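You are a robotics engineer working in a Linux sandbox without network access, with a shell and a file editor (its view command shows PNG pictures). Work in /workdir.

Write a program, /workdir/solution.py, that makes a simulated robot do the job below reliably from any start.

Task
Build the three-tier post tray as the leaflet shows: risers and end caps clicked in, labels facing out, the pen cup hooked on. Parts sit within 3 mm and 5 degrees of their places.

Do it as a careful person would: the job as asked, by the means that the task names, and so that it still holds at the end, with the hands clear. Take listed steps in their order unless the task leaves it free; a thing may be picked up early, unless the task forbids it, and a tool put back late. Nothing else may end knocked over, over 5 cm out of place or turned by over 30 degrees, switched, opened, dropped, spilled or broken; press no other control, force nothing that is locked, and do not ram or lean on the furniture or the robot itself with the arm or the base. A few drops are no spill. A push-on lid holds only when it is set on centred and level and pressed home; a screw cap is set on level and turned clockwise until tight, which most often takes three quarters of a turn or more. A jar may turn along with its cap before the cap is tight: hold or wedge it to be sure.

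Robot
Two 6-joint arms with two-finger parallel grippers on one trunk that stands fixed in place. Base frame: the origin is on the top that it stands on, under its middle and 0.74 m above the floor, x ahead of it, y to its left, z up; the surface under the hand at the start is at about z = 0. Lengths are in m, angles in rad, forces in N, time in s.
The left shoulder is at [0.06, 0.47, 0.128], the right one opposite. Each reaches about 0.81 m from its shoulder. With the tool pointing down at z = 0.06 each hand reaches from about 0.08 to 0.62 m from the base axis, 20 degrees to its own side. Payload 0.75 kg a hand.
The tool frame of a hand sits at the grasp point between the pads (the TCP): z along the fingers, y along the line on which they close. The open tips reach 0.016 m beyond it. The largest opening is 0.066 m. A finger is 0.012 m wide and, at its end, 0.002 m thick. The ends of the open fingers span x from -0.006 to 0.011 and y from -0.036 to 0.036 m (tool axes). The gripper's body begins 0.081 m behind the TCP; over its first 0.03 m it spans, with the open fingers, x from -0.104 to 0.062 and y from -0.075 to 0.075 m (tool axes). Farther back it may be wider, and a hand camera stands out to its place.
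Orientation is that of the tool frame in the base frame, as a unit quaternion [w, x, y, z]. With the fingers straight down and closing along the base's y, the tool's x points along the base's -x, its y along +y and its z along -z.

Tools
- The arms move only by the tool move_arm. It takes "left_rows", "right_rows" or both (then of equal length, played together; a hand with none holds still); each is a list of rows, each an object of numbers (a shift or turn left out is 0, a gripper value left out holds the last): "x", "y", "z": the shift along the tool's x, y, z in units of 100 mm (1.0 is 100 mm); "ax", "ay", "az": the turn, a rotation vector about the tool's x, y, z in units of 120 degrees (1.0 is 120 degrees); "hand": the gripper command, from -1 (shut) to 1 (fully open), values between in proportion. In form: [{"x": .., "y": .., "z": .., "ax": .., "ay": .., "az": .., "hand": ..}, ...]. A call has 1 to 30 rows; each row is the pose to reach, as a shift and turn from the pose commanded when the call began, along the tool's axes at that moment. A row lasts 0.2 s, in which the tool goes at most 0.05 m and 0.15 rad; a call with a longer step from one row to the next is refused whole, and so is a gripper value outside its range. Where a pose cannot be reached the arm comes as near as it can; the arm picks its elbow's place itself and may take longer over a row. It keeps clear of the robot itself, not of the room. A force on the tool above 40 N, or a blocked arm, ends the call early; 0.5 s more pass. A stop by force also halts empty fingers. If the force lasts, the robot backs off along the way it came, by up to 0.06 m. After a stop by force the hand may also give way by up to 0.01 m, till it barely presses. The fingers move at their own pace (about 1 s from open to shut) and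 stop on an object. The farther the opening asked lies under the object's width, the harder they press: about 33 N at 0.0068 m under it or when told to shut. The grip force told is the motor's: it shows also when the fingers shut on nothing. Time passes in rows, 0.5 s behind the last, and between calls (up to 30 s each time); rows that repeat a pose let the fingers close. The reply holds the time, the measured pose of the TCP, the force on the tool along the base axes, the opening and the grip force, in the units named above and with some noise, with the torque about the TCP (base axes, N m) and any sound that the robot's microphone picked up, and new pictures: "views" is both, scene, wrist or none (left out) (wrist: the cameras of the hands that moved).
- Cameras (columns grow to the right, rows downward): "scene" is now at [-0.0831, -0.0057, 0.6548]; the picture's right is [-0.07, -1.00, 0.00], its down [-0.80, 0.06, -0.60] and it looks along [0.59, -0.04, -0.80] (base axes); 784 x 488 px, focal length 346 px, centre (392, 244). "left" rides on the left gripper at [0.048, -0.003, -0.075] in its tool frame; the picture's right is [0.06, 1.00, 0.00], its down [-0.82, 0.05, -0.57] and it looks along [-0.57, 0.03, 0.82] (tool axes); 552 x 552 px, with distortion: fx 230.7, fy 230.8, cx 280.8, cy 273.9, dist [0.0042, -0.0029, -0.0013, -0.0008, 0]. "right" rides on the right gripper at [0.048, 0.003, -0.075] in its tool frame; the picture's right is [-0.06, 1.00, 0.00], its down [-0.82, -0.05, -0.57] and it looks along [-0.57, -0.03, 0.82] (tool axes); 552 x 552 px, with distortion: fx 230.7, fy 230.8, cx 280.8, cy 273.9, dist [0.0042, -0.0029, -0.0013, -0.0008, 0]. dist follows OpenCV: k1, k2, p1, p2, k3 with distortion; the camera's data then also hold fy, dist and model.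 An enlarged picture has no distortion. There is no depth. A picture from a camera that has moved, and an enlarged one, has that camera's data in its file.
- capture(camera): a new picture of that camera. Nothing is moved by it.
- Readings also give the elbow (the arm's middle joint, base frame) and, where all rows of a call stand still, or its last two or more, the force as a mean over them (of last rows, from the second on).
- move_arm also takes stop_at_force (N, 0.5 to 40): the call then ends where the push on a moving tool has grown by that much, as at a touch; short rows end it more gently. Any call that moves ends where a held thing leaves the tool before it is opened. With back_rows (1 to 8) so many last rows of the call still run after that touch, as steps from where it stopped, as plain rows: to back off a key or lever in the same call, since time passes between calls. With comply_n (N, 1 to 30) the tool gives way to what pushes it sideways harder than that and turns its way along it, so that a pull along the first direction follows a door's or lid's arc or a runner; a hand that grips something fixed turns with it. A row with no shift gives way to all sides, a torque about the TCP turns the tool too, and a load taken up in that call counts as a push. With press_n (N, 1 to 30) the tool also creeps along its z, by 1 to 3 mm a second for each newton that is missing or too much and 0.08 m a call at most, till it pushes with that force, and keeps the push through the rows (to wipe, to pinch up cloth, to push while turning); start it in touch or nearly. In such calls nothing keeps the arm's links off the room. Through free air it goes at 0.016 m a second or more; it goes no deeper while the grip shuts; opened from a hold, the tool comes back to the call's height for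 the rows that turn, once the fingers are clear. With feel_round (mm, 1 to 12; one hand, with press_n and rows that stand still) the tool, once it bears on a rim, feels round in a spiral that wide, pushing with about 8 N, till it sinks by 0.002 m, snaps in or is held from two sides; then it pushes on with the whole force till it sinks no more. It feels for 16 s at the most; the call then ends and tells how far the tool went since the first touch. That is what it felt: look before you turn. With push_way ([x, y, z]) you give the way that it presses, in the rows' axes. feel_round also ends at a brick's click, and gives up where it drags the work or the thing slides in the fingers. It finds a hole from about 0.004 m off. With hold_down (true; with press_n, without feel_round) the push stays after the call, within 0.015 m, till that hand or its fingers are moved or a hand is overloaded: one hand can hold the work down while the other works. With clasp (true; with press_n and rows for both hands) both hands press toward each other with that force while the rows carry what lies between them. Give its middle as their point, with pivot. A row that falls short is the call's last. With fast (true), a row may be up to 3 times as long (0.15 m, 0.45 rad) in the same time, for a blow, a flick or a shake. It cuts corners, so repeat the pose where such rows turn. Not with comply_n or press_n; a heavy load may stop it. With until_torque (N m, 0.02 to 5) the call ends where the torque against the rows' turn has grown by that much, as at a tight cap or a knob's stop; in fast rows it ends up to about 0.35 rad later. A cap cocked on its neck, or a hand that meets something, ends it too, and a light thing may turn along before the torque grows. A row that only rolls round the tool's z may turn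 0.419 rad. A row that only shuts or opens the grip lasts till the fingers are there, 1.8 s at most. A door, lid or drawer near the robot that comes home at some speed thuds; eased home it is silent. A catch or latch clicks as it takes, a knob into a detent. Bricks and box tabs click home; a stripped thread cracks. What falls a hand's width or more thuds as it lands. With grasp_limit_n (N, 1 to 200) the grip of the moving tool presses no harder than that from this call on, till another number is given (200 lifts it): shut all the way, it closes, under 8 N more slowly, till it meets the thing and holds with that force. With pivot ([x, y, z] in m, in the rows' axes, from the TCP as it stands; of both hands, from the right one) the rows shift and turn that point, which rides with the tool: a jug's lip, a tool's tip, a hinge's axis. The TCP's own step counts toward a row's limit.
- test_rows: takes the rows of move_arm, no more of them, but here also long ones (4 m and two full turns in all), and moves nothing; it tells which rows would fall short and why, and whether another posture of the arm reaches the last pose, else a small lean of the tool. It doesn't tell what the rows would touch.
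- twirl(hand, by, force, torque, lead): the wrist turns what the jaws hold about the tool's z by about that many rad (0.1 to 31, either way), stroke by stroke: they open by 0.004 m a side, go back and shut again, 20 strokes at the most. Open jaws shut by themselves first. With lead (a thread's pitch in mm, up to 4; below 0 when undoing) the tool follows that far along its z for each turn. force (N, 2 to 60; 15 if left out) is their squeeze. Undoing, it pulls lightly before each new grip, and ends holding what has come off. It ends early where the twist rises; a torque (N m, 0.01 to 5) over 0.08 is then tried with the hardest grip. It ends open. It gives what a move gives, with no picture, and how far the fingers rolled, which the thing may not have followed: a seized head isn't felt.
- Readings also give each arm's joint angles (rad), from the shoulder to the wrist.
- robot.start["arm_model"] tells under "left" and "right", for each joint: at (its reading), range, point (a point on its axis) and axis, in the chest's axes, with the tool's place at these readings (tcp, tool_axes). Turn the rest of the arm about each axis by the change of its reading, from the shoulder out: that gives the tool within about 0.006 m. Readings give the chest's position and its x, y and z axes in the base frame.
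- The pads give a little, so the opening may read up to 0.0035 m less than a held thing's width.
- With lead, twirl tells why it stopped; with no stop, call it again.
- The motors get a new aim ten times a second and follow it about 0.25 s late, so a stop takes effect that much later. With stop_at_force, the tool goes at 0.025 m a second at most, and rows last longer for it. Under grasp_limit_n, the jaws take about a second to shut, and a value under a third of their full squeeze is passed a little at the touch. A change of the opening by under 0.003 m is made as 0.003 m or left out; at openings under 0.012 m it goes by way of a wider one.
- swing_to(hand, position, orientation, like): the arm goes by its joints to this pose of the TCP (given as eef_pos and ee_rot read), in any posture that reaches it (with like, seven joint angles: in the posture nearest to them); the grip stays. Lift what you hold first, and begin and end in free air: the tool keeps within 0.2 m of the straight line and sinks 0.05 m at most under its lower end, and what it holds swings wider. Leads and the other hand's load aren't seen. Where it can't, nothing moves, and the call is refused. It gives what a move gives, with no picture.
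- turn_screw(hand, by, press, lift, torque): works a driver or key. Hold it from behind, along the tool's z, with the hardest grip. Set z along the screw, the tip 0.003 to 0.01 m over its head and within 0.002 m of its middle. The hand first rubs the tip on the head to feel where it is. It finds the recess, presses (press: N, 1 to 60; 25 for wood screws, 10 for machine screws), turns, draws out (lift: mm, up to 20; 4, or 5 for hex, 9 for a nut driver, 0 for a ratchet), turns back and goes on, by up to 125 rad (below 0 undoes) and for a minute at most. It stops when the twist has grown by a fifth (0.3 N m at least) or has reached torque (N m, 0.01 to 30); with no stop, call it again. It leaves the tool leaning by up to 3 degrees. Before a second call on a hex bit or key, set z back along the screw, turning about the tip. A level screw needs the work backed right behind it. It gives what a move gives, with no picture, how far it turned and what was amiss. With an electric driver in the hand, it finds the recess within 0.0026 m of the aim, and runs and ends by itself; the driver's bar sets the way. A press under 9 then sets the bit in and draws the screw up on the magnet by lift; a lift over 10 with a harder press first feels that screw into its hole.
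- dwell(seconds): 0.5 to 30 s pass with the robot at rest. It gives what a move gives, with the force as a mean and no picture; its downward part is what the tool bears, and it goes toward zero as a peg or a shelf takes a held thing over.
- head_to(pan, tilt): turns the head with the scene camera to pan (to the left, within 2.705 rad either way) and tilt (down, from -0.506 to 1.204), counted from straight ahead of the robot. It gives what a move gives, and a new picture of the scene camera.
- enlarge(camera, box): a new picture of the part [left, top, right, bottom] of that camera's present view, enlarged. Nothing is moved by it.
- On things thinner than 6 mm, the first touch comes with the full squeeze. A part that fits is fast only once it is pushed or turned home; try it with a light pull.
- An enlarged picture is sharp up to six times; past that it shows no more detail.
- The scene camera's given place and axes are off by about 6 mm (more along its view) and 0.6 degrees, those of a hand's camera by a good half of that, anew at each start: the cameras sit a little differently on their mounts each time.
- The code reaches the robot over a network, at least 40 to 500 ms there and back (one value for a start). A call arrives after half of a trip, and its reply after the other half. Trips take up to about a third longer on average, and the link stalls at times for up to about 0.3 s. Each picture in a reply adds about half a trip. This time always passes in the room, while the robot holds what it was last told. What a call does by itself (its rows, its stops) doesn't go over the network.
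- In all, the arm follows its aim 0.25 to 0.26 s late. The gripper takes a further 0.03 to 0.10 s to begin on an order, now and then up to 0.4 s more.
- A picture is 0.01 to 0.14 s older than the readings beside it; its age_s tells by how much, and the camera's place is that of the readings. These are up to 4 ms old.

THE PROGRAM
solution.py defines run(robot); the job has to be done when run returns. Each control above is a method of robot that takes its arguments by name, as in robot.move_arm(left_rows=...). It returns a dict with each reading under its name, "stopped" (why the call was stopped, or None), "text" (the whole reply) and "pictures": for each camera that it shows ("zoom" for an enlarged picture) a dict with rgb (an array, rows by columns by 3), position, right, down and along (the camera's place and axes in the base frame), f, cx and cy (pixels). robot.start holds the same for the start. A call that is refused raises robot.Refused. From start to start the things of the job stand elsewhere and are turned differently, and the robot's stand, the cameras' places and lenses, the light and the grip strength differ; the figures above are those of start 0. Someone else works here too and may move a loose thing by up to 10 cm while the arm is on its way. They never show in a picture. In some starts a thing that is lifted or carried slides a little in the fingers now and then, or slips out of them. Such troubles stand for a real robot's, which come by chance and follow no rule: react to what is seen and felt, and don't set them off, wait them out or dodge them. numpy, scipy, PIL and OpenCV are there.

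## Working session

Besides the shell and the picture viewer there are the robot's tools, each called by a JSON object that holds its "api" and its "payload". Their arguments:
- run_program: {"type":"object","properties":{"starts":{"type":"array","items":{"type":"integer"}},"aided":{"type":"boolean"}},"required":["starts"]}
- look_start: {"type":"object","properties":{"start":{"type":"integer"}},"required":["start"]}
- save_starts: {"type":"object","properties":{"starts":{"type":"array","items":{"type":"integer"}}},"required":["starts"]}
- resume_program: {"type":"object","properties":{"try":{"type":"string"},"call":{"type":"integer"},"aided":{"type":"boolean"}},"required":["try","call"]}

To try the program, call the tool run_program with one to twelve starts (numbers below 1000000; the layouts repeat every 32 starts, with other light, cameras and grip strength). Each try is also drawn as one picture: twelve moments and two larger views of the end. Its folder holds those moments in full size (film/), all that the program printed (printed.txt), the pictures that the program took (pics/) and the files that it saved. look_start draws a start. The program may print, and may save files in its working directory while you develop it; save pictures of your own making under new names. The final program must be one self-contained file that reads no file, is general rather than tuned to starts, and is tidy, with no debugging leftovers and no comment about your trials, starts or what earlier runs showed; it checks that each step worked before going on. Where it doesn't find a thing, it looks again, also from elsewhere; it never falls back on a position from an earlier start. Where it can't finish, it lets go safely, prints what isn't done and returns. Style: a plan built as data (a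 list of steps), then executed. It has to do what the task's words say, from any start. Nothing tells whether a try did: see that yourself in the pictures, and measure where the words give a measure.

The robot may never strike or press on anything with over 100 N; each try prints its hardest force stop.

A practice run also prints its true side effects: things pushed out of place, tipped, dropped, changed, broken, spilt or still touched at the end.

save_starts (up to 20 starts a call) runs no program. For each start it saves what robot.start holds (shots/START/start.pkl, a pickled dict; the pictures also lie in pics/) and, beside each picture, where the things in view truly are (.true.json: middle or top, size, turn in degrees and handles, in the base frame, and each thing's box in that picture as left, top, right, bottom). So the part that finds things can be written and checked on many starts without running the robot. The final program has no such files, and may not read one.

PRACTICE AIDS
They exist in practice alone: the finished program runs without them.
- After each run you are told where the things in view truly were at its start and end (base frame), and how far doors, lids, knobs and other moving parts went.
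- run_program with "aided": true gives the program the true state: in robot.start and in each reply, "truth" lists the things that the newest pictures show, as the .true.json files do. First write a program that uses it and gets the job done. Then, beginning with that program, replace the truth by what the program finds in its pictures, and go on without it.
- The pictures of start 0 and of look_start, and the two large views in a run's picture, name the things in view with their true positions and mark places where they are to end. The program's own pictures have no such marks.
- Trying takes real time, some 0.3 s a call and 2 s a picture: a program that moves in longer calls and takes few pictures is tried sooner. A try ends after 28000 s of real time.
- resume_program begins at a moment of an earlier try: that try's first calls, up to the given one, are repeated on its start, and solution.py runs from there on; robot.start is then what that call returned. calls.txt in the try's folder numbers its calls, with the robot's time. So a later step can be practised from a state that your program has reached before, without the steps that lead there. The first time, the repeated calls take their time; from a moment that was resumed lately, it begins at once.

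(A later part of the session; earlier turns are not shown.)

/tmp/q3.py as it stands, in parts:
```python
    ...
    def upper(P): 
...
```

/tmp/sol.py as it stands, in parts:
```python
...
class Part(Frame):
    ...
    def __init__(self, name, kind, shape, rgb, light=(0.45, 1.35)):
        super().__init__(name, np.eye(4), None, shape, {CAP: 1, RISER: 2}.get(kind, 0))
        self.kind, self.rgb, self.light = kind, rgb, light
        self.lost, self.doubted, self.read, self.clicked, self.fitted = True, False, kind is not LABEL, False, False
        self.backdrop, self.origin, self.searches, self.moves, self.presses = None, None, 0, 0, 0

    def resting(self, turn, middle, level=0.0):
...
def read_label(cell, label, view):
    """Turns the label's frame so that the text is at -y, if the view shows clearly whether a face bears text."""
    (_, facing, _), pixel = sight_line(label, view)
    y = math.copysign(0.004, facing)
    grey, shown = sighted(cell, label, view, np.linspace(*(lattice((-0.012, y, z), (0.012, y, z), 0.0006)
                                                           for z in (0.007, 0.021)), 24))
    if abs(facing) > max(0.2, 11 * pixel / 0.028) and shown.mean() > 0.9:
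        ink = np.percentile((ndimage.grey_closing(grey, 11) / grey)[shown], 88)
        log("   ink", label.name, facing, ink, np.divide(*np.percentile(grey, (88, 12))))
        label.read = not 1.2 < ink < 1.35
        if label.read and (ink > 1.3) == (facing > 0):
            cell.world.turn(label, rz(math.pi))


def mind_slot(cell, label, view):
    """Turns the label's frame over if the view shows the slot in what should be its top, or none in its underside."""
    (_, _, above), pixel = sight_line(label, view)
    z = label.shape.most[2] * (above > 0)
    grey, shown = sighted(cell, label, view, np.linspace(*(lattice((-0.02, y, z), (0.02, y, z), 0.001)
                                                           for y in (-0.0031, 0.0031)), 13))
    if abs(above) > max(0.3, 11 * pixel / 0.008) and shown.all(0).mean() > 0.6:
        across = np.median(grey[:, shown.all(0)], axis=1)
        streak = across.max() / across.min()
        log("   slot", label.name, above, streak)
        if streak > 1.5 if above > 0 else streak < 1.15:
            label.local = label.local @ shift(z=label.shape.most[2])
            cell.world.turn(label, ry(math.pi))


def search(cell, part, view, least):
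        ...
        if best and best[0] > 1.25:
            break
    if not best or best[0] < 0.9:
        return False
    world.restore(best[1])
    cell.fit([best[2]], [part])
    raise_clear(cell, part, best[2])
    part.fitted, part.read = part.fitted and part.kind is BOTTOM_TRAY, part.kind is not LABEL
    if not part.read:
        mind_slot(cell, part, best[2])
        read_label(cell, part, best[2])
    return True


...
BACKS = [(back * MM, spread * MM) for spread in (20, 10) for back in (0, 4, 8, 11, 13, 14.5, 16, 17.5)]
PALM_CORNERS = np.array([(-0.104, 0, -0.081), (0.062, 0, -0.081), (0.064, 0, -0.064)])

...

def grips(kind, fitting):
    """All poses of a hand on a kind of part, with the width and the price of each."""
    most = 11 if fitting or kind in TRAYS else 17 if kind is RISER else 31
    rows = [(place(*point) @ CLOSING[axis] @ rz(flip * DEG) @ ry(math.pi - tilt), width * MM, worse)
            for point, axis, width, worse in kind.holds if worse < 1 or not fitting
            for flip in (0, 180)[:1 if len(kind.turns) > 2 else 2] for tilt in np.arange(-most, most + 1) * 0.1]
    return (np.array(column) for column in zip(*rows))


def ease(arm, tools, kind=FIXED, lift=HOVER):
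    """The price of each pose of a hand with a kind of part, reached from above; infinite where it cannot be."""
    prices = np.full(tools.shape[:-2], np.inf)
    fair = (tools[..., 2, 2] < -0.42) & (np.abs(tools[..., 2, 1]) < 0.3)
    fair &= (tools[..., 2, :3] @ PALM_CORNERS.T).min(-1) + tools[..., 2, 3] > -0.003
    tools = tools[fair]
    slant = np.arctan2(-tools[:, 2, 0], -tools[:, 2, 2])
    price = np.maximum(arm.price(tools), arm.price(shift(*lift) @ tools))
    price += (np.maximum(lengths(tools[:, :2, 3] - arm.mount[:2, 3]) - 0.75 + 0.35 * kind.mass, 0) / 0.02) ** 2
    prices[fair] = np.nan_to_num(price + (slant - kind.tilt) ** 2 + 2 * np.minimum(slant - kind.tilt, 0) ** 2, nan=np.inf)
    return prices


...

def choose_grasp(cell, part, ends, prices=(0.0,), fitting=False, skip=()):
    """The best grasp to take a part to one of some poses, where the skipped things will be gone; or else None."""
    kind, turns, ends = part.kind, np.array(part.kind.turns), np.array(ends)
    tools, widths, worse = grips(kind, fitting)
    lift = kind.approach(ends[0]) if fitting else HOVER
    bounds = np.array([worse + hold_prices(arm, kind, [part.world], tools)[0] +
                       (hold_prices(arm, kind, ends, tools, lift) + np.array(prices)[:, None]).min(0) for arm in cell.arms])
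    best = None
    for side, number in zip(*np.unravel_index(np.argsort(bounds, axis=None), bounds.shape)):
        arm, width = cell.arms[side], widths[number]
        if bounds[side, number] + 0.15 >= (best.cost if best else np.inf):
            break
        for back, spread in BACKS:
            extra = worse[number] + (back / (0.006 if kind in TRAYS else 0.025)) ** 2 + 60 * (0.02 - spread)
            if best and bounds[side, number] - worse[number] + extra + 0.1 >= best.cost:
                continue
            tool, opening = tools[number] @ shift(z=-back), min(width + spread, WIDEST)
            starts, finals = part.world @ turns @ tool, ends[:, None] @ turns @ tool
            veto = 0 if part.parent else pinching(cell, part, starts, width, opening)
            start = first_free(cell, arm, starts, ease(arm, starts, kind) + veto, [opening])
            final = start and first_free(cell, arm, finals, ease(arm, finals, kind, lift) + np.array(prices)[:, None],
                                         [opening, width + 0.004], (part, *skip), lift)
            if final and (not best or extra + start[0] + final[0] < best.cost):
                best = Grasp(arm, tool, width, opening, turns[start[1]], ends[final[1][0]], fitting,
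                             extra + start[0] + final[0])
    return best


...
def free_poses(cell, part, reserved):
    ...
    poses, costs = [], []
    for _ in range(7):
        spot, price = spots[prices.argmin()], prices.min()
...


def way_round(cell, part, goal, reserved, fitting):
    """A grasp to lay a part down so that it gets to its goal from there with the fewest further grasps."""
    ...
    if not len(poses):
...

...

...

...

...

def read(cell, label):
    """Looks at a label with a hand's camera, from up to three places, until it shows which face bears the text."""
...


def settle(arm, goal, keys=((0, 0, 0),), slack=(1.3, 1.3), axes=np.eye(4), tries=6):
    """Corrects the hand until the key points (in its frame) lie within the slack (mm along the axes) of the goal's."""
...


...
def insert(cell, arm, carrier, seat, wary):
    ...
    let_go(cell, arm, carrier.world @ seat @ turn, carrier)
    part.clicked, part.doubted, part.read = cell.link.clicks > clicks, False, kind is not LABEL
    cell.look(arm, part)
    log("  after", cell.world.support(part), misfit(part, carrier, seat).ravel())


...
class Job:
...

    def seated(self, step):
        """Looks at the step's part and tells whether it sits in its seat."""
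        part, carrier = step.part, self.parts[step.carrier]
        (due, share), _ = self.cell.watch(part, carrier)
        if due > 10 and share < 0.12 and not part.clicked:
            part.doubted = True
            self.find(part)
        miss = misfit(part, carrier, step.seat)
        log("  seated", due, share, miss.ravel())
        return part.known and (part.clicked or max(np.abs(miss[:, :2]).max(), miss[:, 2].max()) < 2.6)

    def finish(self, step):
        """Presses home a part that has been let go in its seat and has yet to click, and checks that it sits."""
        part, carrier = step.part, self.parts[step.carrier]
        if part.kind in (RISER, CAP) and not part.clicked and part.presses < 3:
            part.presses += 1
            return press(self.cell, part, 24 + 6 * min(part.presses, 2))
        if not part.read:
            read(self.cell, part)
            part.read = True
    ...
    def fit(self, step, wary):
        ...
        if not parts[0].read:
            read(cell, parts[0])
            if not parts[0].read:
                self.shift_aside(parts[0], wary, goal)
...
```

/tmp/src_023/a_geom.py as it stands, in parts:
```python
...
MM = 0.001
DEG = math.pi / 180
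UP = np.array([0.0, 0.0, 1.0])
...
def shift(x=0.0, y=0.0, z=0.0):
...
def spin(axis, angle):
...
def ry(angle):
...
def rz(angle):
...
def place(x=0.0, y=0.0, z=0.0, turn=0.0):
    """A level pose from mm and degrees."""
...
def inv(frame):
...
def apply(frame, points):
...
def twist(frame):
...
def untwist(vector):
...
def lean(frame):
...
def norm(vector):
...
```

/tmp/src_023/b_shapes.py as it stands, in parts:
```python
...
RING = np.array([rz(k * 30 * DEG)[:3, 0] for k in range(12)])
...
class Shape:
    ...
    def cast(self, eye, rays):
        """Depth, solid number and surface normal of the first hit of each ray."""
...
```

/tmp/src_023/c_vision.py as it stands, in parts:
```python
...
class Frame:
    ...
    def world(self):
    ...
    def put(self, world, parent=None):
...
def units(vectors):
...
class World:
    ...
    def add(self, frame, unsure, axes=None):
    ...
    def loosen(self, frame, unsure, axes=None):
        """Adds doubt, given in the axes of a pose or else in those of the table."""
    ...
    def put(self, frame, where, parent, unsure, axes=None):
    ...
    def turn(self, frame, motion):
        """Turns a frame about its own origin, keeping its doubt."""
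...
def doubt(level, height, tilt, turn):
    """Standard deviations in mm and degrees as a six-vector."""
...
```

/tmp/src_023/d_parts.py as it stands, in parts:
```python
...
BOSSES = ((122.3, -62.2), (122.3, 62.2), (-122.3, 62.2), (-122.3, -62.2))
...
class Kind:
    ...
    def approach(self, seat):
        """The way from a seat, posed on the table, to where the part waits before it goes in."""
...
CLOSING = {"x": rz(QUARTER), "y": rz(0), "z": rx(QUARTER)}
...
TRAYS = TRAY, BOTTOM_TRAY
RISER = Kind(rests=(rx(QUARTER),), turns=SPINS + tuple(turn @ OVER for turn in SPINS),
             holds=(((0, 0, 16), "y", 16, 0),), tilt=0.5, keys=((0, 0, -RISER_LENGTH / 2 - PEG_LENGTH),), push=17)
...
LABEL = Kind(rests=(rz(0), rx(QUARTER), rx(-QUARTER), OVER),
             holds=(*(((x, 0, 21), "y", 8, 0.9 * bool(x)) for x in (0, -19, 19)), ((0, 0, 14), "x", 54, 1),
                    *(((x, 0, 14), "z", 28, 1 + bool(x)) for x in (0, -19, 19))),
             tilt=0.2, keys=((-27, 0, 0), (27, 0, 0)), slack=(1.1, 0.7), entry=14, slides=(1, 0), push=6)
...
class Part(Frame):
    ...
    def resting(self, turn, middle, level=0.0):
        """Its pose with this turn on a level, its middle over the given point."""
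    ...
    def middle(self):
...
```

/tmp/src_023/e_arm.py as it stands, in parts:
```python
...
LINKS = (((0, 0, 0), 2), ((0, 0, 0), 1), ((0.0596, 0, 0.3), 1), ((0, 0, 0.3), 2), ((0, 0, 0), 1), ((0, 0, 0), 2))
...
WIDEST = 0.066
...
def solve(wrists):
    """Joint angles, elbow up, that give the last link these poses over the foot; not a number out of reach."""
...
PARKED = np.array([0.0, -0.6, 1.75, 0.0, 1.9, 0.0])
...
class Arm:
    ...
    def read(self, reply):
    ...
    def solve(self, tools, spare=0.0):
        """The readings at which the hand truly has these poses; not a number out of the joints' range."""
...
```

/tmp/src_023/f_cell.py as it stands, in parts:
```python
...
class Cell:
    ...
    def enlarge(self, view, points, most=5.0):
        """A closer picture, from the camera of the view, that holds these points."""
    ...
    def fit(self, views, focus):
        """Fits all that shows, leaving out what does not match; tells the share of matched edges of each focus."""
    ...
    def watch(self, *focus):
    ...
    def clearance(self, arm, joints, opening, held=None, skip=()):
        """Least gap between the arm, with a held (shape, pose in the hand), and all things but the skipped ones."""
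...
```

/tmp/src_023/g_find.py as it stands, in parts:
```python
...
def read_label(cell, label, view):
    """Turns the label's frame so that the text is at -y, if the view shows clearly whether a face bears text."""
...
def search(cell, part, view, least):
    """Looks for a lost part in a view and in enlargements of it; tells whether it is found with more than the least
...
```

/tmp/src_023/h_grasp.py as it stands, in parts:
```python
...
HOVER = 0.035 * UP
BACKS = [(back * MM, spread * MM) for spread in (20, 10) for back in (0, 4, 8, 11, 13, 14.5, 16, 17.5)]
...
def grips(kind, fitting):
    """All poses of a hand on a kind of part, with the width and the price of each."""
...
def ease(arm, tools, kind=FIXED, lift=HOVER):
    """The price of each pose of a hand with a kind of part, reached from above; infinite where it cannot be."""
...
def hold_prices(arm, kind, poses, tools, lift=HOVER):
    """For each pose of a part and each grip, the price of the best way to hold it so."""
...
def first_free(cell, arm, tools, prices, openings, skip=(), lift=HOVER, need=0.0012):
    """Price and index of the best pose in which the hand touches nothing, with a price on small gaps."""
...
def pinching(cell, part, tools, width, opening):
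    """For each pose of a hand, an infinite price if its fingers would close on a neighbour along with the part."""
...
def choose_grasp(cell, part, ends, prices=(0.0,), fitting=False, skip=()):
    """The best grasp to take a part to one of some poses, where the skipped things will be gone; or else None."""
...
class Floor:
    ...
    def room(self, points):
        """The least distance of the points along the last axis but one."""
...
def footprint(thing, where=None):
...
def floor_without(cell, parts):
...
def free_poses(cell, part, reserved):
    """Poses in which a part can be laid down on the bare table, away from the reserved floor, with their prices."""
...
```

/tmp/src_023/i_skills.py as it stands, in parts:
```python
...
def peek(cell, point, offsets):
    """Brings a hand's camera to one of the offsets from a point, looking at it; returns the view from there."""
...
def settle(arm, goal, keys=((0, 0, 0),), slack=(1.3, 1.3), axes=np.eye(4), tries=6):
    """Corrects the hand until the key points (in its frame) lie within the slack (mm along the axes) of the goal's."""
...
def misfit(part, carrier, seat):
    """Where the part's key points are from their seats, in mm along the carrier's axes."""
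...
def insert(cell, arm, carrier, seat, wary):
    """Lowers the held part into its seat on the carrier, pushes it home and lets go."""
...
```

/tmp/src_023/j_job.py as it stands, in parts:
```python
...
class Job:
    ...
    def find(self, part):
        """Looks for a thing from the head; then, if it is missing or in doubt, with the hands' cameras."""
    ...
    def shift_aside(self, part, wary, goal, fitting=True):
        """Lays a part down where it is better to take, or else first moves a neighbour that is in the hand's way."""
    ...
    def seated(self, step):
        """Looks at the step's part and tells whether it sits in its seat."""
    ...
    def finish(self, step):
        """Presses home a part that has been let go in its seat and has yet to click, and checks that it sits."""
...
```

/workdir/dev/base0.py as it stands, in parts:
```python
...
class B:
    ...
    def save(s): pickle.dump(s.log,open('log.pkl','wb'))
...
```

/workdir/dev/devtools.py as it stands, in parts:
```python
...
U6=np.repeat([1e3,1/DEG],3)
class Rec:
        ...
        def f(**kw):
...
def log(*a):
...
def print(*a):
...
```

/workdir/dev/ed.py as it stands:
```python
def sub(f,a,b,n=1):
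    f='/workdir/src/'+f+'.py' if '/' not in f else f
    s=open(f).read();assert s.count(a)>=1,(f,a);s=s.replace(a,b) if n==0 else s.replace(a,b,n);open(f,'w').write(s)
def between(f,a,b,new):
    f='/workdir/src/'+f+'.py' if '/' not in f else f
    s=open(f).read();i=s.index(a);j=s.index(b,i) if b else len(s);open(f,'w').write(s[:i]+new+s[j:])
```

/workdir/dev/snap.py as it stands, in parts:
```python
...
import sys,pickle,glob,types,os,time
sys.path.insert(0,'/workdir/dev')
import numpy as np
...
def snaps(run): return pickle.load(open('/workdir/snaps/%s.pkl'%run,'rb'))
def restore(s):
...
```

```bash
cd /workdir && python3 - <<'EOF'
import re,glob
for r in sorted(glob.glob('runs/023_*')+glob.glob('runs/022_*')):
    cur=None;out=[]
    for l in open(r+'/log.txt'):
        if '== fit' in l: cur=[l.split()[3][:3]] if ('label' in l or 'cup' in l) else None; k=1 if 'cup' in l else 0
        elif cur is not None:
            m=re.search(r' (lined|down|seat|pushed|after|seated) .*?\[([^\[\],]*)\]( \[[^\]]*\])?$',l.strip())
            w=l.split()[1]
            if w in('lined','seat','pushed','after','seated'):
                v=[x for x in re.findall(r'\[([^\[\],]*)\]',l) if len(x.split())==6][0].split()
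                if w=='lined': cur=cur[:1]
                if w!='seat' or len(cur)>1: cur.append(v[k])
                if w=='seated': out.append(' '.join(cur));cur=None
    print(r[5:8],r[14:],' | '.join(out))
EOF
```

```text
022 32 gre -0.2 0.7 0.5 0.3 0.6 | yel -0.4 -0.3 -0.2 -0.0 -0.5 | red 0.9 -0.3 -1.8 -1.5 -1.9 | pen -0.3 0.4 1.2 0.9 | red 0.6 0.6 0.2 0.7 0.7
022 37 gre -0.4 -0.6 -0.2 -0.4 -1.1 | yel 0.2 -1.1 -1.0 -0.3 -1.2 | red -0.5 0.3 1.4 1.4 1.4 | pen -0.4 0.1 -0.4 0.0
022 42 gre 0.3 0.3 -0.5 -0.2 -0.3 | yel 0.6 0.2 0.2 -0.3 -0.5 | red 0.9 1.2 1.1 1.0 1.4 | pen 0.4 1.1 0.6 0.8
022 49 gre 0.4 0.8 0.8 0.6 0.8 | yel 0.1 -0.7 -0.7 -0.2 -0.1 | red 0.2 0.6 0.4 0.1 0.1 | pen 0.5 0.8 -0.3 0.1
022 52 yel 0.8 1.3 2.2 1.4 1.3 | red -0.6 -0.8 0.5 -0.0 -0.4 | pen -0.2 0.7 -0.4 -0.4
022 53 gre 1.5 0.5 0.5 0.2 0.3 | yel 0.3 -0.7 0.0 -0.4 -0.6 | red -0.1 -0.7 -0.0 -0.2 -0.6 | pen 0.4 1.1 0.4 0.6
022 55 gre -0.5 -0.2 0.1 -0.4 -0.5 | yel 0.2 -0.8 -0.6 -0.1 -1.2 | red -1.4 -1.4 -1.6 -0.8 -1.4 | pen -0.8 -0.5 -0.2 -0.3
022 57 yel 0.5 0.6 0.3 0.8 1.1 | red 0.3 -0.0 -0.2 0.2 0.1 | pen -1.0 0.3 0.1 0.5 | red 0.4 -0.5 -0.7 0.2 0.2
022 58 gre -0.3 0.3 0.1 0.3 0.4 | yel -0.2 -0.1 -0.1 0.0 0.0 | red 0.7 0.8 1.1 0.7 0.6 | pen -0.3 -0.4 -0.2 -0.0
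022 60 gre 0.7 0.4 0.6 0.3 0.4 | yel 0.5 0.3 0.1 0.1 0.0 | red -0.1 1.1 2.3 -0.5 0.2 | pen -0.3 -1.4 -1.5 -1.1
022 62 gre 0.8 1.2 1.4 0.0 0.4 | yel 0.9 0.4 0.4 0.2 0.4 | red 0.3 1.1 1.0 1.9 2.2 | pen -0.1 -0.0 -1.4 -1.2 | red 0.3 1.1 1.0 1.4 1.7
022 63 gre -0.1 -0.3 -0.3 -0.4 -0.3 | yel -0.2 0.3 0.4 0.4 0.0 | red -0.4 -0.6 -0.4 -0.7 -0.9 | pen -0.0 0.7 0.4 0.7
023 65 gre -0.3 0.3 0.0 0.2 0.1 | yel -1.0 -0.2 -0.1 0.1 -0.8 | red -0.1 0.6 0.4 1.3 3.3 | red -0.7 1.5 1.3 0.5 1.0 | pen 0.0 0.4 -0.1 0.0
023 66 gre -0.7 -0.1 -0.3 0.2 0.3 | yel -0.7 0.9 1.3 0.6 1.0 | red -0.3 0.0 0.8 0.2 -0.2 | pen 1.7 0.6 0.3 0.4
023 67 gre 0.8 -0.1 -0.2 -0.3 -0.2 | yel 0.8 0.2 -0.2 0.6 1.4 | red -0.1 -1.1 -0.0 0.0 0.6 | pen -0.1 -0.2 -0.5 -0.2
023 68 gre -0.8 -1.0 -1.0 -0.8 -1.6 | yel 0.2 -0.5 -0.6 -0.3 -0.2 | red -0.3 -0.5 -0.9 0.5 -1.4 | pen 0.2 -0.1 -0.5 -0.0 | red 0.8 1.0 0.3 0.8 1.4
023 70 gre 0.3 -0.3 -0.2 -0.2 -1.1 | yel 0.8 0.4 0.3 0.7 0.9 | red 0.4 -0.2 -0.5 -0.1 0.1 | pen -0.7 -1.1 -1.4 -1.1
023 71 gre -0.1 0.1 0.3 -0.2 -0.3 | yel -0.1 0.4 0.8 -0.2 -0.6 | red 0.0 0.1 0.8 -0.5 -0.7 | pen -0.4 -0.4 -0.2 -0.0
023 78 gre -0.5 -0.1 -0.0 -0.2 -0.1 | red 1.0 1.2 0.5 1.3 2.9 | red 0.8 1.1 0.7 0.6 1.8 | pen -0.3 -0.1 -0.3 0.2 | red 0.2 -0.6 -1.0 -0.9 -1.3
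023 80 gre -0.1 -1.0 -1.0 -0.9 -1.2 | yel -0.2 0.3 0.3 0.1 0.5 | red 0.6 1.0 0.8 1.3 2.2 | pen -0.7 -0.8 -0.5 -0.2
023 82 gre -0.4 -0.4 -0.5 -0.4 -0.1 | yel 0.1 0.6 0.7 0.2 0.2 | red 0.4 0.2 0.4 0.5 -0.0 | pen 0.3 0.1 0.0 0.2
023 84 gre 0.3 -0.1 -0.0 -0.4 0.0 | yel 0.4 0.1 0.2 -0.1 -0.9 | red 0.2 -0.6 0.1 -0.6 -0.8 | pen -1.9 -0.9 -0.6 -0.7
023 87 gre -0.3 -0.3 -0.1 -0.7 -1.2 | yel 0.3 0.5 0.5 0.6 1.6 | red 0.4 0.4 0.3 0.2 0.7 | pen 0.0 0.9 0.8 0.9
023 89 gre -0.1 -0.0 0.0 -0.0 -0.3 | yel 0.1 -0.5 -0.5 -0.3 -0.5 | red -0.4 -0.3 1.1 1.0 1.0 | pen -0.9 -0.1 -0.5 -0.3
```

```bash
cd /workdir && cat > /tmp/e.py <<'EOF'
import sys; sys.path.insert(0,'/workdir/dev')
from ed import *
between('i_skills','def read(cell, label):','def settle(arm, goal','''def inspect(cell, part):
    """Looks at a part's broad side with a hand's camera, from up to three places, until it shows well;
    on a label, until it shows which face bears the text."""
    offsets = np.vstack([RING * away + height * UP for away, height in ((0.09, 0.15), (0.16, 0.16), (0.13, 0.25), (0.24, 0.26))])
    hits = [thing.shape.cast(apply(inv(thing.world), part.middle + 0.002 * UP), offsets @ thing.world[:3, :3])[0]
            for thing in cell.world.things if thing is not part]
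    facing = np.abs(units(offsets) @ part.world[:3, int(part.kind is LABEL)])
    offsets = offsets[(np.min(hits, axis=0) > 1) & (facing > 0.33)]
    cell.world.loosen(part, doubt(1, 1, 0.5, 0.5))
    for count in (len(offsets), 6, 4):
        view = len(offsets) and peek(cell, part.middle, cell.chance.permutation(offsets)[:count])
        if view:
            cell.fit([view], [part])
            close = cell.enlarge(view, footprint(part), 3)
            (_, share), = cell.fit([close], [part])
            log("  inspect", share)
            if share > 0.25 and (part.kind is not LABEL or read_label(cell, part, close)):
                break


''')
sub('i_skills','''    part.clicked, part.doubted, part.read = cell.link.clicks > clicks, False, kind is not LABEL
''','''    part.clicked, part.doubted, part.fittings = cell.link.clicks > clicks, False, part.fittings + 1
''')
sub('d_parts','''        self.backdrop, self.origin, self.searches, self.moves, self.presses = None, None, 0, 0, 0
''','''        self.backdrop = self.origin = None
        self.searches = self.moves = self.fittings = self.presses = 0
''')
between('g_find','''    if abs(facing) > max(0.2''','def mind_slot','''    if abs(facing) < max(0.2, 11 * pixel / 0.028) or shown.mean() < 0.9:
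        return False
    ink = np.percentile((ndimage.grey_closing(grey, 11) / grey)[shown], 88)
    log("   ink", label.name, facing, ink)
    if 1.2 < ink < 1.35:
        return False
    if (ink > 1.3) == (facing > 0):
        cell.world.turn(label, rz(math.pi))
    label.read = True
    return True


''')
sub('g_find','''    """Turns the label's frame so that the text is at -y, if the view shows clearly whether a face bears text."""''',
'''    """Turns the label's frame so that the text is at -y; tells whether the view shows that clearly."""''')
sub('j_job','''            read(cell, parts[0])
''','''            inspect(cell, parts[0])
''')
sub('j_job','''        if not part.read:
            read(self.cell, part)
            part.read = True
''','')
between('j_job','    def seated(self, step):','    def finish(self','''    def seated(self, step):
        """Looks at the step's part and tells whether it sits in its seat; at first, with a margin where it can slide."""
        part, carrier = step.part, self.parts[step.carrier]
        limit = 2.7 - 0.7 * np.array(part.kind.slides) * (part.fittings < 3 and not part.fitted)

        def sits():
            miss = misfit(part, carrier, step.seat)
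            log("  seated", due, share, miss.ravel())
            return part.clicked or (np.abs(miss[:, :2]) < limit).all() and miss[:, 2].max() < 2.7

        (due, share), _ = self.cell.watch(part, carrier)
        if due > 10 and share < 0.12 and not part.clicked:
            part.doubted = True
            self.find(part)
        if part.known and (part.kind is LABEL and not part.fitted or not sits()):
            inspect(self.cell, part)
        return part.known and sits()

''')
EOF
python3 /tmp/e.py; cat > dev/t42.py <<'EOF'
from snap import *
def parked(c):
    for a in c.arms:
        for link,(_,axis),ch in zip(a.links,LINKS,PARKED-a.joints): link.local=link.local@spin(axis,ch)
        a.joints=PARKED
S=snaps('023_start78')
for n in (424,467):
    s=[s for s in S if s['n']==n][-1]
    c,views,focus=restore(s);parked(c);p=c.parts['yellow label'];c.parts['black tray'].fitted=True
    goal=c.parts['blue tray'].world@place(0,-78.5,8);res=[footprint(c.parts['black tray'])]
    print(n,twist(p.world)*U6,p.middle)
    poses,prices=free_poses(c,p,res)
    up=np.array([lean(w)<.1 for w in poses]);print(len(poses),up.sum(),np.unique(np.round([apply(w,p.shape.middle)[:2] for w in poses],3),axis=0).tolist(),np.unique(prices))
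    tools,widths,worse=grips(LABEL,False)
    for arm in c.arms:
        a=hold_prices(arm,LABEL,[p.world],tools)[0];b=hold_prices(arm,LABEL,poses[up],tools).min(0)
        ok=np.nonzero(np.isfinite(a+b))[0];print(arm.side,[(k,widths[k],round(a[k],1),round(b[k],1)) for k in ok.tolist()])
        for k in ok:
            for back in (.011,.013,.0145,.016,.0175):
                t=tools[k]@shift(z=-back);f=poses[up]@t;pr=ease(arm,f,LABEL)
                print('  ',k,back,'%.1f %.1f'%(1e3*c.clearance(arm,arm.solve(p.world@t),.064),1e3*c.clearance(arm,arm.solve(f[pr.argmin()]),.064,skip=[p])),end='')
            print()
    g=choose_grasp(c,p,poses[up],prices[up]);print(g and (g.cost,twist(g.end)*U6))
EOF
cd dev; python3 t42.py
```

```text
424 [ 187.91 -376.02    4.94  -87.22  -29.04   28.43] [ 0.18 -0.36  0.  ]
504 168 [[0.1, -0.225], [0.1, 0.255], [0.115, -0.315], [0.364, -0.315], [0.379, -0.225], [0.408, 0.195], [0.408, 0.285]] [1.14 1.38 1.65 1.72 1.74 1.76 1.82]
left []
right [(418, np.float64(0.054), np.float64(2.6), np.float64(0.9))]
   418 0.011 -4.5 -8.6   418 0.013 -3.3 -7.2   418 0.0145 -2.9 -6.1   418 0.016 -2.8 -4.9   418 0.0175 -3.2 -3.7
None
467 [  92.17 -221.13    5.11  -88.56   23.79  -23.49] [ 0.1  -0.21  0.  ]
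504 168 [[0.1, -0.3], [0.1, -0.21], [0.1, 0.255], [0.173, -0.15], [0.364, -0.3], [0.408, 0.195], [0.408, 0.3]] [0.89 1.14 1.5  1.56 1.68 1.72 1.84]
left [(418, np.float64(0.054), np.float64(3.5), np.float64(0.9))]
   418 0.011 -24.4 6.5   418 0.013 -23.6 7.8   418 0.0145 -22.9 8.7   418 0.016 -22.1 9.6   418 0.0175 -21.2 10.5
right [(418, np.float64(0.054), np.float64(2.5), np.float64(0.9))]
   418 0.011 -1.3 -6.2   418 0.013 0.3 -4.8   418 0.0145 1.4 -4.0   418 0.016 2.6 -3.7   418 0.0175 3.8 -3.3
None
```

```bash
cd /workdir && cat > /tmp/e.py <<'EOF'
import sys; sys.path.insert(0,'/workdir/dev')
from ed import *
between('h_grasp','def grips(kind, fitting):','def ease(','''def grips(kind):
    """All poses of a hand on a kind of part; of each, the width, the price, and whether it serves to fit the part."""
    most = 1.1 if kind in TRAYS else 1.7 if kind is RISER else 3.1
    tilts = [tilt for tilt in (*np.arange(-31, 32) / 10, *TIPPING, *-TIPPING) if abs(tilt) <= most]
    rows = [(place(*point) @ CLOSING[axis] @ rz(flip * DEG) @ ry(math.pi - tilt), width * MM, worse,
             worse < 1 and abs(tilt) <= 1.1)
            for point, axis, width, worse in kind.holds for flip in (0, 180)[:1 if len(kind.turns) > 2 else 2]
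            for tilt in tilts]
    return (np.array(column) for column in zip(*rows))


def shallowness(kind, back):
    """The price of gripping so far short of a hold."""
    return (back / (0.006 if kind in TRAYS else 0.025)) ** 2


''')
sub('h_grasp','PALM_CORNERS =','TIPPING = np.array([0.75, 0.85, 0.95, 2.25, 2.35])\nPALM_CORNERS =')
sub('h_grasp','''    tools, widths, worse = grips(kind, fitting)
    lift = kind.approach(ends[0]) if fitting else HOVER
''','''    tools, widths, worse, fits = grips(kind)
    lift, worse = (kind.approach(ends[0]), np.where(fits, worse, np.inf)) if fitting else (HOVER, worse)
''')
sub('h_grasp','(back / (0.006 if kind in TRAYS else 0.025)) ** 2 + 60','shallowness(kind, back) + 60')
sub('h_grasp','''fitting=False, skip=()):
    """The best grasp to take a part to one of some poses, where the skipped things will be gone; or else None."""''',
'''fitting=False):
    """The best grasp to take a part to one of some poses; or else None."""''')
sub('h_grasp','(part, *skip), lift)','[part], lift)')
between('h_grasp','def way_round(',None,'''def cheapest_way(table, prices):
    """From the prices of holds (columns) at poses (rows; the last two are goal and start), and those of the poses,
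    the pairs of pose and hold on the best way with at least one stop, and its price from that stop on."""
    holding, lying = [table[-2]], []
    for stop in range(5):
        lying.append((table[:-2] + holding[-1]).min(1) + prices + 4 * (stop > 0))
        holding.append((table[:-2] + lying[-1][:, None]).min(0))
    totals = table[-1] + holding[1:]
    stops, hold = np.unravel_index(totals.argmin(), totals.shape)
    if np.isinf(totals[stops, hold]):
        return [], np.inf
    way = [(-1, hold)]
    for stop in range(stops, -1, -1):
        row = (table[:-2, way[-1][1]] + lying[stop]).argmin()
        way += [(row, way[-1][1]), (row, (table[row] + holding[stop]).argmin())]
    return way + [(-2, way[-1][1])], lying[stops][way[1][0]]


def way_round(cell, part, goal, reserved, fitting):
    """A grasp to lay a part down so that it gets to its goal from there with the fewest further grasps; or else None."""
    kind, turns = part.kind, np.array(part.kind.turns)
    poses, prices = free_poses(cell, part, reserved)
    prices = np.float32(prices + cell.chance.uniform(0, max(part.moves - 2, 0), len(prices)))
    tools, widths, worse, fits = grips(kind)
    poses, home = np.vstack([poses, [goal, part.world]]), (part.world, part.parent)
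    table = np.hstack([hold_prices(arm, kind, poses, tools) + worse / 2 for arm in cell.arms], dtype=np.float32)
    table[-2, np.tile(~fits & fitting, 2)] = np.inf
    holds = np.nonzero(np.isfinite(table).sum(0) > 1)[0]
    table, checked = table[:, holds].copy(), set()

    def true_price(row, column):
        """The price of a hold at a pose, with the hand clear of all things; at the goal, of those that stay."""
        side, number = divmod(holds[column], len(tools))
        arm, width, opening = cell.arms[side], widths[number], min(widths[number] + 0.01, WIDEST)
        lift = kind.approach(goal) if fitting and row == -2 else HOVER
        skip = [other for other in cell.movables if row == -2 and other is not part]
        part.put(poses[row])
        for back, _ in BACKS[:8]:
            hands = poses[row] @ turns @ tools[number] @ shift(z=-back)
            veto = pinching(cell, part, hands, width, opening) if row == -1 and not home[1] else 0
            found = first_free(cell, arm, hands, ease(arm, hands, kind, lift) + veto, [opening], skip, lift,
                               0.0012 if row < 0 else 0.002)
            if found:
                break
        part.put(*home)
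        return found[0] + (worse[number] + shallowness(kind, back)) / 2 if found else np.inf

    for _ in range(500 * bool(len(prices))):
        way, price = cheapest_way(table, prices)
        if not way:
            break
        hoped = sum(table[pair] + 0.9 for pair in way)
        for pair in set(way) - checked:
            table[pair] = true_price(*pair)
            checked.add(pair)
        if sum(table[pair] for pair in way) < hoped:
            grasp = choose_grasp(cell, part, [poses[way[1][0]]], [price])
            if grasp:
                return grasp
            table[way[0]] = np.inf
    return None
''')
sub('h_grasp','for _ in range(7):','for _ in range(7 if big else 10):')
EOF
python3 /tmp/e.py; grep -n "grips(" src/* | grep -v "^src/h_"; cat > dev/t43.py <<'EOF'
"""random lying parts: does the planner get them to the goal?  t43.py name count seed"""
from snap import *
def parked(c):
    for a in c.arms:
        for link,(_,axis),ch in zip(a.links,LINKS,PARKED-a.joints): link.local=link.local@spin(axis,ch)
        a.joints=PARKED
name,N,seed=sys.argv[1],int(sys.argv[2]),int(sys.argv[3]);rng=np.random.default_rng(seed)
def pick(run,n): return [s for s in snaps(run) if s['n']<=n and s['caller']=='review'][-1]
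SS=[pick('023_start78',424 if 'label' in name else 391),pick('023_start89',400 if 'label' in name else 330)] if name.startswith(('yel','ris')) else [pick('023_start89',540)]
job=Job.__new__(Job)
for k in range(N):
    c,views,focus=restore(SS[k%len(SS)]);parked(c);c.parts['black tray'].fitted=True
    p=c.parts[name] if name in c.parts else [q for q in c.parts.values() if q.name.startswith(name) and q.parent is c.parts['rack']][0]
    job.cell,job.world,job.parts,job.reserved=c,c.world,c.parts,[footprint(c.parts['black tray'])]
    goal=job.goal(p);p.moves=0
    if p.kind is RISER:
        goal=max((c.parts['blue tray'].world@place(x,y,59.5) for x,y in BOSSES),key=lambda g:min(norm(t.middle-g[:3,3]) for t in c.world.things))
    fl=floor_without(c,[p])
    while k or seed:
        r=rng.integers(len(p.kind.rests));w=p.resting(rz(rng.uniform(0,6.3))@p.kind.rests[r],np.array([rng.uniform(.12,.55),rng.uniform(-.45,.3),0]))
        if fl.room(apply(w,p.shape.dots))>.003: p.put(w);break
    out=['%.2f %.2f lean %d:'%(*p.middle[:2],lean(p.world)/DEG)];t=time.time()
    def lay(q,g,w):
        q.moves+=1;q.put(g.end@untwist(rng.normal(0,1,6)*doubt(.8,.8,.7,.7)));out.append('%s%s(%.2f %.2f %d)'%(q.name[:3]*(q is not p),g.arm.side[0].upper(),*q.middle[:2],lean(g.end)/DEG))
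    job.lay=lay
    for _ in range(8):
        g=choose_grasp(c,p,[goal],fitting=True)
        if g: out.append('OK %.1f'%g.cost);break
        try: job.shift_aside(p,True,goal)
        except Blocked: out.append('BLOCKED');break
    print(*out,'%.0fs'%(time.time()-t),flush=True)
EOF
cd dev; export OMP_NUM_THREADS=1 OPENBLAS_NUM_THREADS=1; (timeout 560 python3 t43.py "yellow label" 10 0 > /tmp/a 2>&1 & timeout 560 python3 t43.py "yellow label" 10 1 > /tmp/b 2>&1; wait); cat /tmp/a /tmp/b
```

```text
0.18 -0.36 lean 90: R(0.10 -0.22 90) R(0.10 -0.21 0) OK 1.1 6s
0.35 -0.23 lean 180: BLOCKED 6s
0.38 -0.16 lean 90: R(0.10 -0.30 90) R(0.10 -0.18 0) OK 1.1 4s
0.37 -0.21 lean 0: OK 1.0 1s
0.27 -0.16 lean 180: R(0.10 -0.20 90) R(0.10 -0.20 0) OK 1.1 3s
0.14 -0.15 lean 180: R(0.10 -0.24 90) R(0.10 -0.24 0) OK 1.1 2s
0.33 -0.13 lean 180: BLOCKED 1s
0.53 -0.10 lean 180: penR(0.10 -0.25 0) R(0.16 -0.16 90) R(0.16 -0.16 0) OK 1.1 8s
0.13 0.12 lean 0: L(0.10 -0.20 0) OK 1.1 9s
0.36 -0.26 lean 0: OK 1.0 0s
0.13 0.12 lean 90: BLOCKED 18s
0.18 -0.15 lean 0: OK 1.1 1s
0.35 -0.24 lean 90: R(0.10 -0.21 90) R(0.10 -0.21 0) OK 1.1 4s
0.34 0.11 lean 180: L(0.41 0.30 90) L(0.41 0.31 0) OK 1.6 2s
0.40 0.09 lean 90: L(0.10 -0.19 0) OK 1.1 1s
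0.48 0.21 lean 90: L(0.41 0.30 0) OK 1.5 1s
0.20 -0.15 lean 180: R(0.10 -0.20 90) R(0.10 -0.20 0) OK 1.1 3s
0.48 0.09 lean 90: L(0.41 0.30 90) L(0.41 0.30 0) OK 1.5 2s
0.38 0.24 lean 90: L(0.41 0.30 90) L(0.41 0.30 0) OK 1.7 3s
0.48 -0.16 lean 180: BLOCKED 11s
```

```bash
cd /workdir/dev; export OMP_NUM_THREADS=1 OPENBLAS_NUM_THREADS=1; (timeout 560 python3 t43.py "riser" 10 1 > /tmp/a 2>&1 & (timeout 280 python3 t43.py "end cap" 8 1; timeout 280 python3 t43.py "pen cup" 8 1) > /tmp/b 2>&1; wait); cat /tmp/a; echo; cat /tmp/b
```

```text
0.25 -0.13 lean 90: OK 5.2 1s
0.44 -0.05 lean 90: OK 4.8 0s
0.18 -0.15 lean 90: OK 5.5 1s
0.23 0.11 lean 90: BLOCKED 12s
0.43 -0.04 lean 90: R(0.10 -0.19 90) OK 4.4 11s
0.49 -0.01 lean 90: L(0.41 0.26 90) OK 4.6 3s
0.41 0.14 lean 90: OK 8.4 3s
0.49 0.20 lean 90: OK 4.9 0s
0.40 0.09 lean 90: OK 4.8 0s
0.47 0.27 lean 90: OK 5.3 0s

0.18 0.26 lean 90: L(0.41 0.36 90) OK 6.2 9s
0.35 -0.20 lean 180: R(0.47 -0.36 90) OK 5.8 3s
0.19 0.28 lean 90: OK 6.4 2s
0.51 -0.42 lean 90: OK 5.9 2s
0.32 -0.40 lean 180: R(0.47 -0.36 90) OK 5.8 3s
0.18 0.16 lean 180: L(0.10 0.26 90) OK 6.4 6s
0.49 0.21 lean 180: L(0.41 0.27 90) OK 6.2 4s
0.39 0.15 lean 180: L(0.41 0.27 90) OK 6.1 5s
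0.18 0.26 lean 90: L(0.10 0.26 90) OK 4.5 4s
0.35 -0.20 lean 90: OK 4.5 2s
0.43 -0.04 lean 82: BLOCKED 8s
0.39 0.13 lean 90: BLOCKED 13s
0.34 0.11 lean 180: L(0.39 0.36 90) OK 4.5 8s
0.43 0.18 lean 180: L(0.39 0.36 90) OK 4.5 6s
0.50 -0.13 lean 0: OK 5.4 0s
0.41 0.24 lean 90: L(0.10 0.26 90) OK 4.8 7s
```

```bash
cd /workdir; awk '{n=substr($1,2)+0} n>=540 && n<=640' runs/023_start89/log.txt | grep -v "held 5\|held 0.3" | cut -c1-130 | head -75
```

```text
#540   seated 145.8 0.7679 [0.7 -0.3 0.1 0.8 -0.3 0.8]
#540 #### step divider True
#540 == fit divider 1 right [-0.0 -1.2 38.8 -118.0 118.0 17.8] 0.023 1.1701
#542   look 92.0 0.7529 0.6722 [9.3 1.0 33.3 -0.1 -0.1 0.2]
#545   look 78.4 0.6879 0.6967 [4.2 0.7 16.8 -0.2 -0.2 -0.0]
#547   look 71.8863 0.6229 0.6728 [0.1 -1.3 -0.3 0.2 0.0 0.3]
#548   grip 0.0018 33.0
#554   seat [-1.0 -0.9 45.2 -1.0 -0.9 46.8]
#557   seat [-0.6 -3.3 37.4 -1.4 -3.3 37.8]
#559   lined [0.0 0.0] [0.5 -3.2 33.1 0.1 -3.2 33.7]
#562   down [-0.0 2.3 21.1 0.2 2.3 23.3] [1.5 3.7 7.4]
#562   down [-0.0 2.3 21.1 0.2 2.3 23.3] [1.5 3.7 7.4]
#563   down [0.2 1.0 21.5 0.5 1.0 22.9] [-0.2 0.0 3.7]
#565   seat [0.2 1.9 18.0 0.8 1.7 25.8]
#565   down [0.2 1.9 18.0 0.8 1.7 25.8] [-0.2 0.0 3.7]
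#568   seat [-0.6 -4.0 36.5 -0.4 -4.0 38.2]
#569   lined [-1.2 0.5] [-1.1 -3.1 33.2 -1.1 -3.1 33.5]
#572   down [-0.8 1.8 24.3 -0.3 1.8 26.7] [3.4 6.7 6.5]
#573   down [-0.1 2.9 19.8 0.7 2.8 22.4] [0.4 -3.6 9.2]
#574   down [0.2 1.0 19.4 0.5 1.0 20.6] [1.3 0.9 7.9]
#576   seat [-0.0 2.0 14.5 0.7 1.6 24.6]
#576   down [-0.0 2.0 14.5 0.7 1.6 24.6] [1.3 0.9 7.9]
#579   seat [1.1 -3.2 38.1 1.7 -3.2 40.4]
#580   lined [1.0 0.1] [0.9 -4.2 31.7 0.8 -4.2 31.3]
#583   down [1.3 2.0 25.0 2.0 2.0 27.2] [3.4 5.2 5.5]
#584   down [1.8 1.4 20.1 2.4 1.4 21.8] [-1.3 -2.8 4.7]
#585   down [1.7 -0.5 20.2 2.2 -0.5 20.4] [-3.5 -6.6 0.8]
#587   seat [1.7 1.3 15.0 2.2 1.0 25.1]
#587   down [1.7 1.3 15.0 2.2 1.0 25.1] [-3.5 -6.6 0.8]
#590   seat [-2.1 -2.0 38.0 -2.1 -2.0 38.6]
#591   lined [-1.0 1.5] [-1.2 -1.4 33.4 -1.1 -1.4 33.6]
#594   down [-0.3 1.7 24.4 0.2 1.7 26.5] [3.5 9.1 8.5]
#594   down [-0.3 1.7 24.4 0.2 1.7 26.5] [3.5 9.1 8.5]
#595   down [-0.8 0.3 23.8 -0.3 0.3 25.1] [-2.2 -4.5 -0.5]
#597   seat [-0.6 0.8 23.1 -0.1 0.8 25.6]
#597   down [-0.6 0.8 23.1 -0.1 0.8 25.6] [-2.2 -4.5 -0.5]
#597 Trouble: the right arm cannot reach that far
#597 Trouble: no room for the hand where the divider 1 goes
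#601   seat [2.3 2.3 47.6 2.5 2.3 48.2]
#604   seat [0.4 -3.9 37.3 0.4 -3.9 36.7]
#605   lined [0.0 0.0] [-0.1 -4.4 32.3 0.2 -4.4 31.5]
#608   down [-0.4 2.4 16.8 -0.1 2.4 16.2] [0.7 -0.3 1.5]
#609   down [-0.0 2.2 12.9 -0.2 2.2 12.4] [-0.5 0.1 3.8]
#609   down [-0.0 2.2 12.9 -0.2 2.2 12.4] [-0.5 0.1 3.8]
#612   seat [0.6 2.5 -0.2 0.4 2.5 -0.3]
#612   down [0.6 2.5 -0.2 0.4 2.5 -0.3] [-1.5 -0.7 7.7]
#615   after [84.0, 0.67] [0.1 0.0 -0.1 0.1 -0.0 0.2]
#617 == fit divider 1 right [0.0 1.6 38.7 114.7 114.7 -23.2] 0.023 1.2019
#619   look 62.725 0.6518 0.6837 [14.1 -0.6 31.1 -0.2 0.6 0.1]
#622   look 69.3793 0.5508 0.7031 [7.6 -0.0 16.0 0.1 0.4 0.1]
#624   look 69.0432 0.4407 0.6552 [-0.2 -0.2 -0.6 -0.1 0.3 -0.1]
#625   grip 0.0018 33.4
#632   seat [0.3 -0.8 44.5 0.4 -0.8 47.4]
#635   seat [0.4 -3.4 38.5 0.6 -3.4 38.8]
#636   lined [0.0 0.0] [0.3 -3.9 33.3 -0.8 -3.9 33.9]
#639   down [0.2 2.2 21.4 0.1 2.2 23.8] [2.0 2.4 8.7]
#639   down [0.2 2.2 21.4 0.1 2.2 23.8] [2.0 2.4 8.7]
#640   down [0.7 1.5 19.7 0.5 1.5 21.4] [1.3 1.3 7.7]
```

```bash
cd /workdir; cat > dev/divs.py <<'EOF'
import re,glob,sys
for r in sorted(sum((glob.glob('/workdir/runs/%s_*'%a) for a in sys.argv[1:]),[])):
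    cur=None;out=[]
    for l in open(r+'/log.txt'):
        V=[[float(k) for k in x.split()] for x in re.findall(r'\[([^\[\],]*)\]',l) if len(x.split())==6]
        if '== ' in l:
            cur=None
            if 'fit divider' in l: cur=['%s%s'%(l.split()[5][0].upper(),l.split()[0])];out.append(cur);lined=None
        elif cur is not None:
            w=l.split()[1]
            if w=='lined': lined=V[0]
            if w=='seat' and lined:
                v=V[0];cur.append('ok' if max(v[2],v[5])<10 else '(%.1f y%.1f z%.0f/%.0f)'%(lined[3],lined[1],v[2],v[5]));lined=None
    print(r[14:17],r[23:],' | '.join(' '.join(c) for c in out))
EOF
python3 dev/divs.py 021 022 023
```

```text
021 11 R#548 ok | R#584 ok
021 13 R#534 ok | R#566 ok
021 15 R#601 ok | L#633 ok | R#667 ok
021 19 R#653 ok | R#690 ok
021 27 R#564 ok | R#598 ok
021 29 R#578 (-0.4 y-3.3 z22/26) ok | R#622 (0.1 y-2.9 z27/27) (0.8 y-5.5 z12/23) ok
021 44 R#540 ok | R#574 (-0.2 y-3.1 z23/26) (-1.8 y-3.2 z18/26) (-1.2 y-4.8 z16/28) ok
021 8 R#600 ok | R#633 ok
022 32 R#528 ok | R#560 ok
022 37 R#564 (-0.6 y-3.5 z12/19) ok | R#609 ok
022 42 R#527 ok | R#563 ok
022 49 R#597 ok | R#632 ok
022 52 R#435 ok | R#469 ok
022 53 R#515 (-0.1 y-3.7 z25/27) (0.3 y-3.4 z22/14) (0.3 y-5.4 z22/18) ok | R#584 (-0.1 y-4.2 z21/25) (-1.3 y-5.7 z8/22) (1.0 y-4.0 z15/24) ok
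022 55 R#590 ok | R#623 ok
022 57 R#522 ok | R#556 ok
022 58 R#513 ok | R#546 ok
022 60 R#589 ok | R#624 ok
022 62 R#555 (0.4 y-3.9 z16/25) ok | R#598 (0.2 y-3.6 z28/29) (-0.3 y-4.4 z-0/26) ok
022 63 R#555 ok | R#588 (0.2 y-4.0 z7/23) (-1.2 y-4.3 z14/24) ok
023 65 R#583 ok | R#617 (-0.5 y-3.5 z-0/18) (-0.9 y-3.2 z19/20) ok
023 66 R#563 ok | R#598 (1.0 y-3.3 z8/24) (-0.9 y-2.8 z26/29) ok
023 67 R#558 ok | R#593 ok
023 68 R#499 (-0.1 y-2.7 z3/24) (2.0 y-2.1 z2/10) | R#547 ok
023 70 R#524 ok | R#560 (-0.4 y-3.9 z17/17) ok
023 71 R#573 ok | R#609 (0.3 y-3.7 z11/23) (-1.1 y-3.6 z19/20) ok
023 78 R#1416 (-0.1 y-3.2 z23/26) ok | R#1463 ok
023 80 R#572 ok | R#607 ok
023 82 R#576 ok | R#613 ok
023 84 R#517 ok | R#551 ok
023 87 R#648 ok | R#688 (0.7 y-3.4 z4/22) (-0.8 y-4.5 z16/21) (-1.7 y-2.9 z17/18) (-1.9 y-2.3 z2/22) ok | R#774 ok
023 89 R#505 ok | R#540 (0.1 y-3.2 z18/26) (-1.1 y-3.1 z14/25) (0.8 y-4.2 z15/25) (-1.1 y-1.4 z23/26) ok | R#617 (-0.8 y-3.9 z14/25) ok
```

```bash
cd /workdir; cat dev/raw.py dev/crop.py; ls runs/023_start89 | grep "ov05[5-8]"
```

```text
"""raw.py cols tile run:call:x0,y0,x1,y1 ... -> /tmp/m.png (gamma lifted)"""
import sys;sys.path.insert(0,'/workdir/dev')
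from replay import *
from PIL import ImageDraw
cols,tile=int(sys.argv[1]),int(sys.argv[2]);C={};ims=[]
for a in sys.argv[3:]:
    p=a.split(':')
    if len(p)==3: run=p.pop(0)
    if run not in C: C[run]=pictures('/workdir/runs/'+run)
    f=list(C[run][int(p[0])-1][2]['pictures'].values())[0]['file'];im=Image.open(f).convert('RGB')
    if p[1]: im=im.crop(tuple(map(int,p[1].split(','))))
    im=im.resize((tile,tile*im.size[1]//im.size[0]),Image.BICUBIC);im=Image.fromarray((255*(np.array(im)/255.)**.6).astype('u1'));ImageDraw.Draw(im).text((3,3),p[0],fill=(255,0,0));ims.append(im)
h=max(i.size[1] for i in ims);W=Image.new('RGB',(cols*tile,-(-len(ims)//cols)*h))
for i,im in enumerate(ims): W.paste(im,(i%cols*tile,i//cols*h))
W.save('/tmp/m.png')
"""crop.py x0 y0 x1 y1 cols tile run:call[_k] ... -> /tmp/m.png"""
import sys,glob
from PIL import Image,ImageDraw
box=tuple(map(int,sys.argv[1:5]));cols,tile=int(sys.argv[5]),int(sys.argv[6]);fs=[];run=None
for a in sys.argv[7:]:
    if ':' in a: run,a=a.split(':')
    n,k=(a.split('_')+['0'])[:2];n=int(n)
    c=sorted(f for f in glob.glob(f'/workdir/runs/{run}/ov*_{k}.jpg') if int(f.split('/ov')[1][:4])<=n)[-1];fs.append(c)
h=tile*(box[3]-box[1])//(box[2]-box[0])
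W=Image.new('RGB',(cols*tile,-(-len(fs)//cols)*h))
for i,f in enumerate(fs):
    im=Image.open(f).crop(box).resize((tile,h),Image.BICUBIC);ImageDraw.Draw(im).text((3,h-12),f.split('start')[1],fill=(255,255,0));W.paste(im,(i%cols*tile,i//cols*h))
W.save('/tmp/m.png')
ov0551_0.jpg
ov0551_1.jpg
ov0554_0.jpg
ov0554_1.jpg
ov0557_0.jpg
ov0557_1.jpg
ov0565_0.jpg
ov0565_1.jpg
ov0568_0.jpg
ov0568_1.jpg
ov0576_0.jpg
ov0576_1.jpg
ov0579_0.jpg
ov0579_1.jpg
ov0587_0.jpg
ov0587_1.jpg
```

```bash
cd /workdir; python3 - <<'EOF'
from PIL import Image
r='runs/023_start89/'
a=[Image.open(r+f) for f in('ov0557_0.jpg','ov0565_0.jpg','ov0565_1.jpg','ov0587_1.jpg')]
W=Image.new('RGB',(1400,552+436))
W.paste(a[0],(0,0));W.paste(a[1],(700,0))
for k in(2,3): W.paste(a[k].resize((700,436)),((k-2)*700,552))
W.save('/tmp/m.png')
EOF
```

```text
(no output)
```

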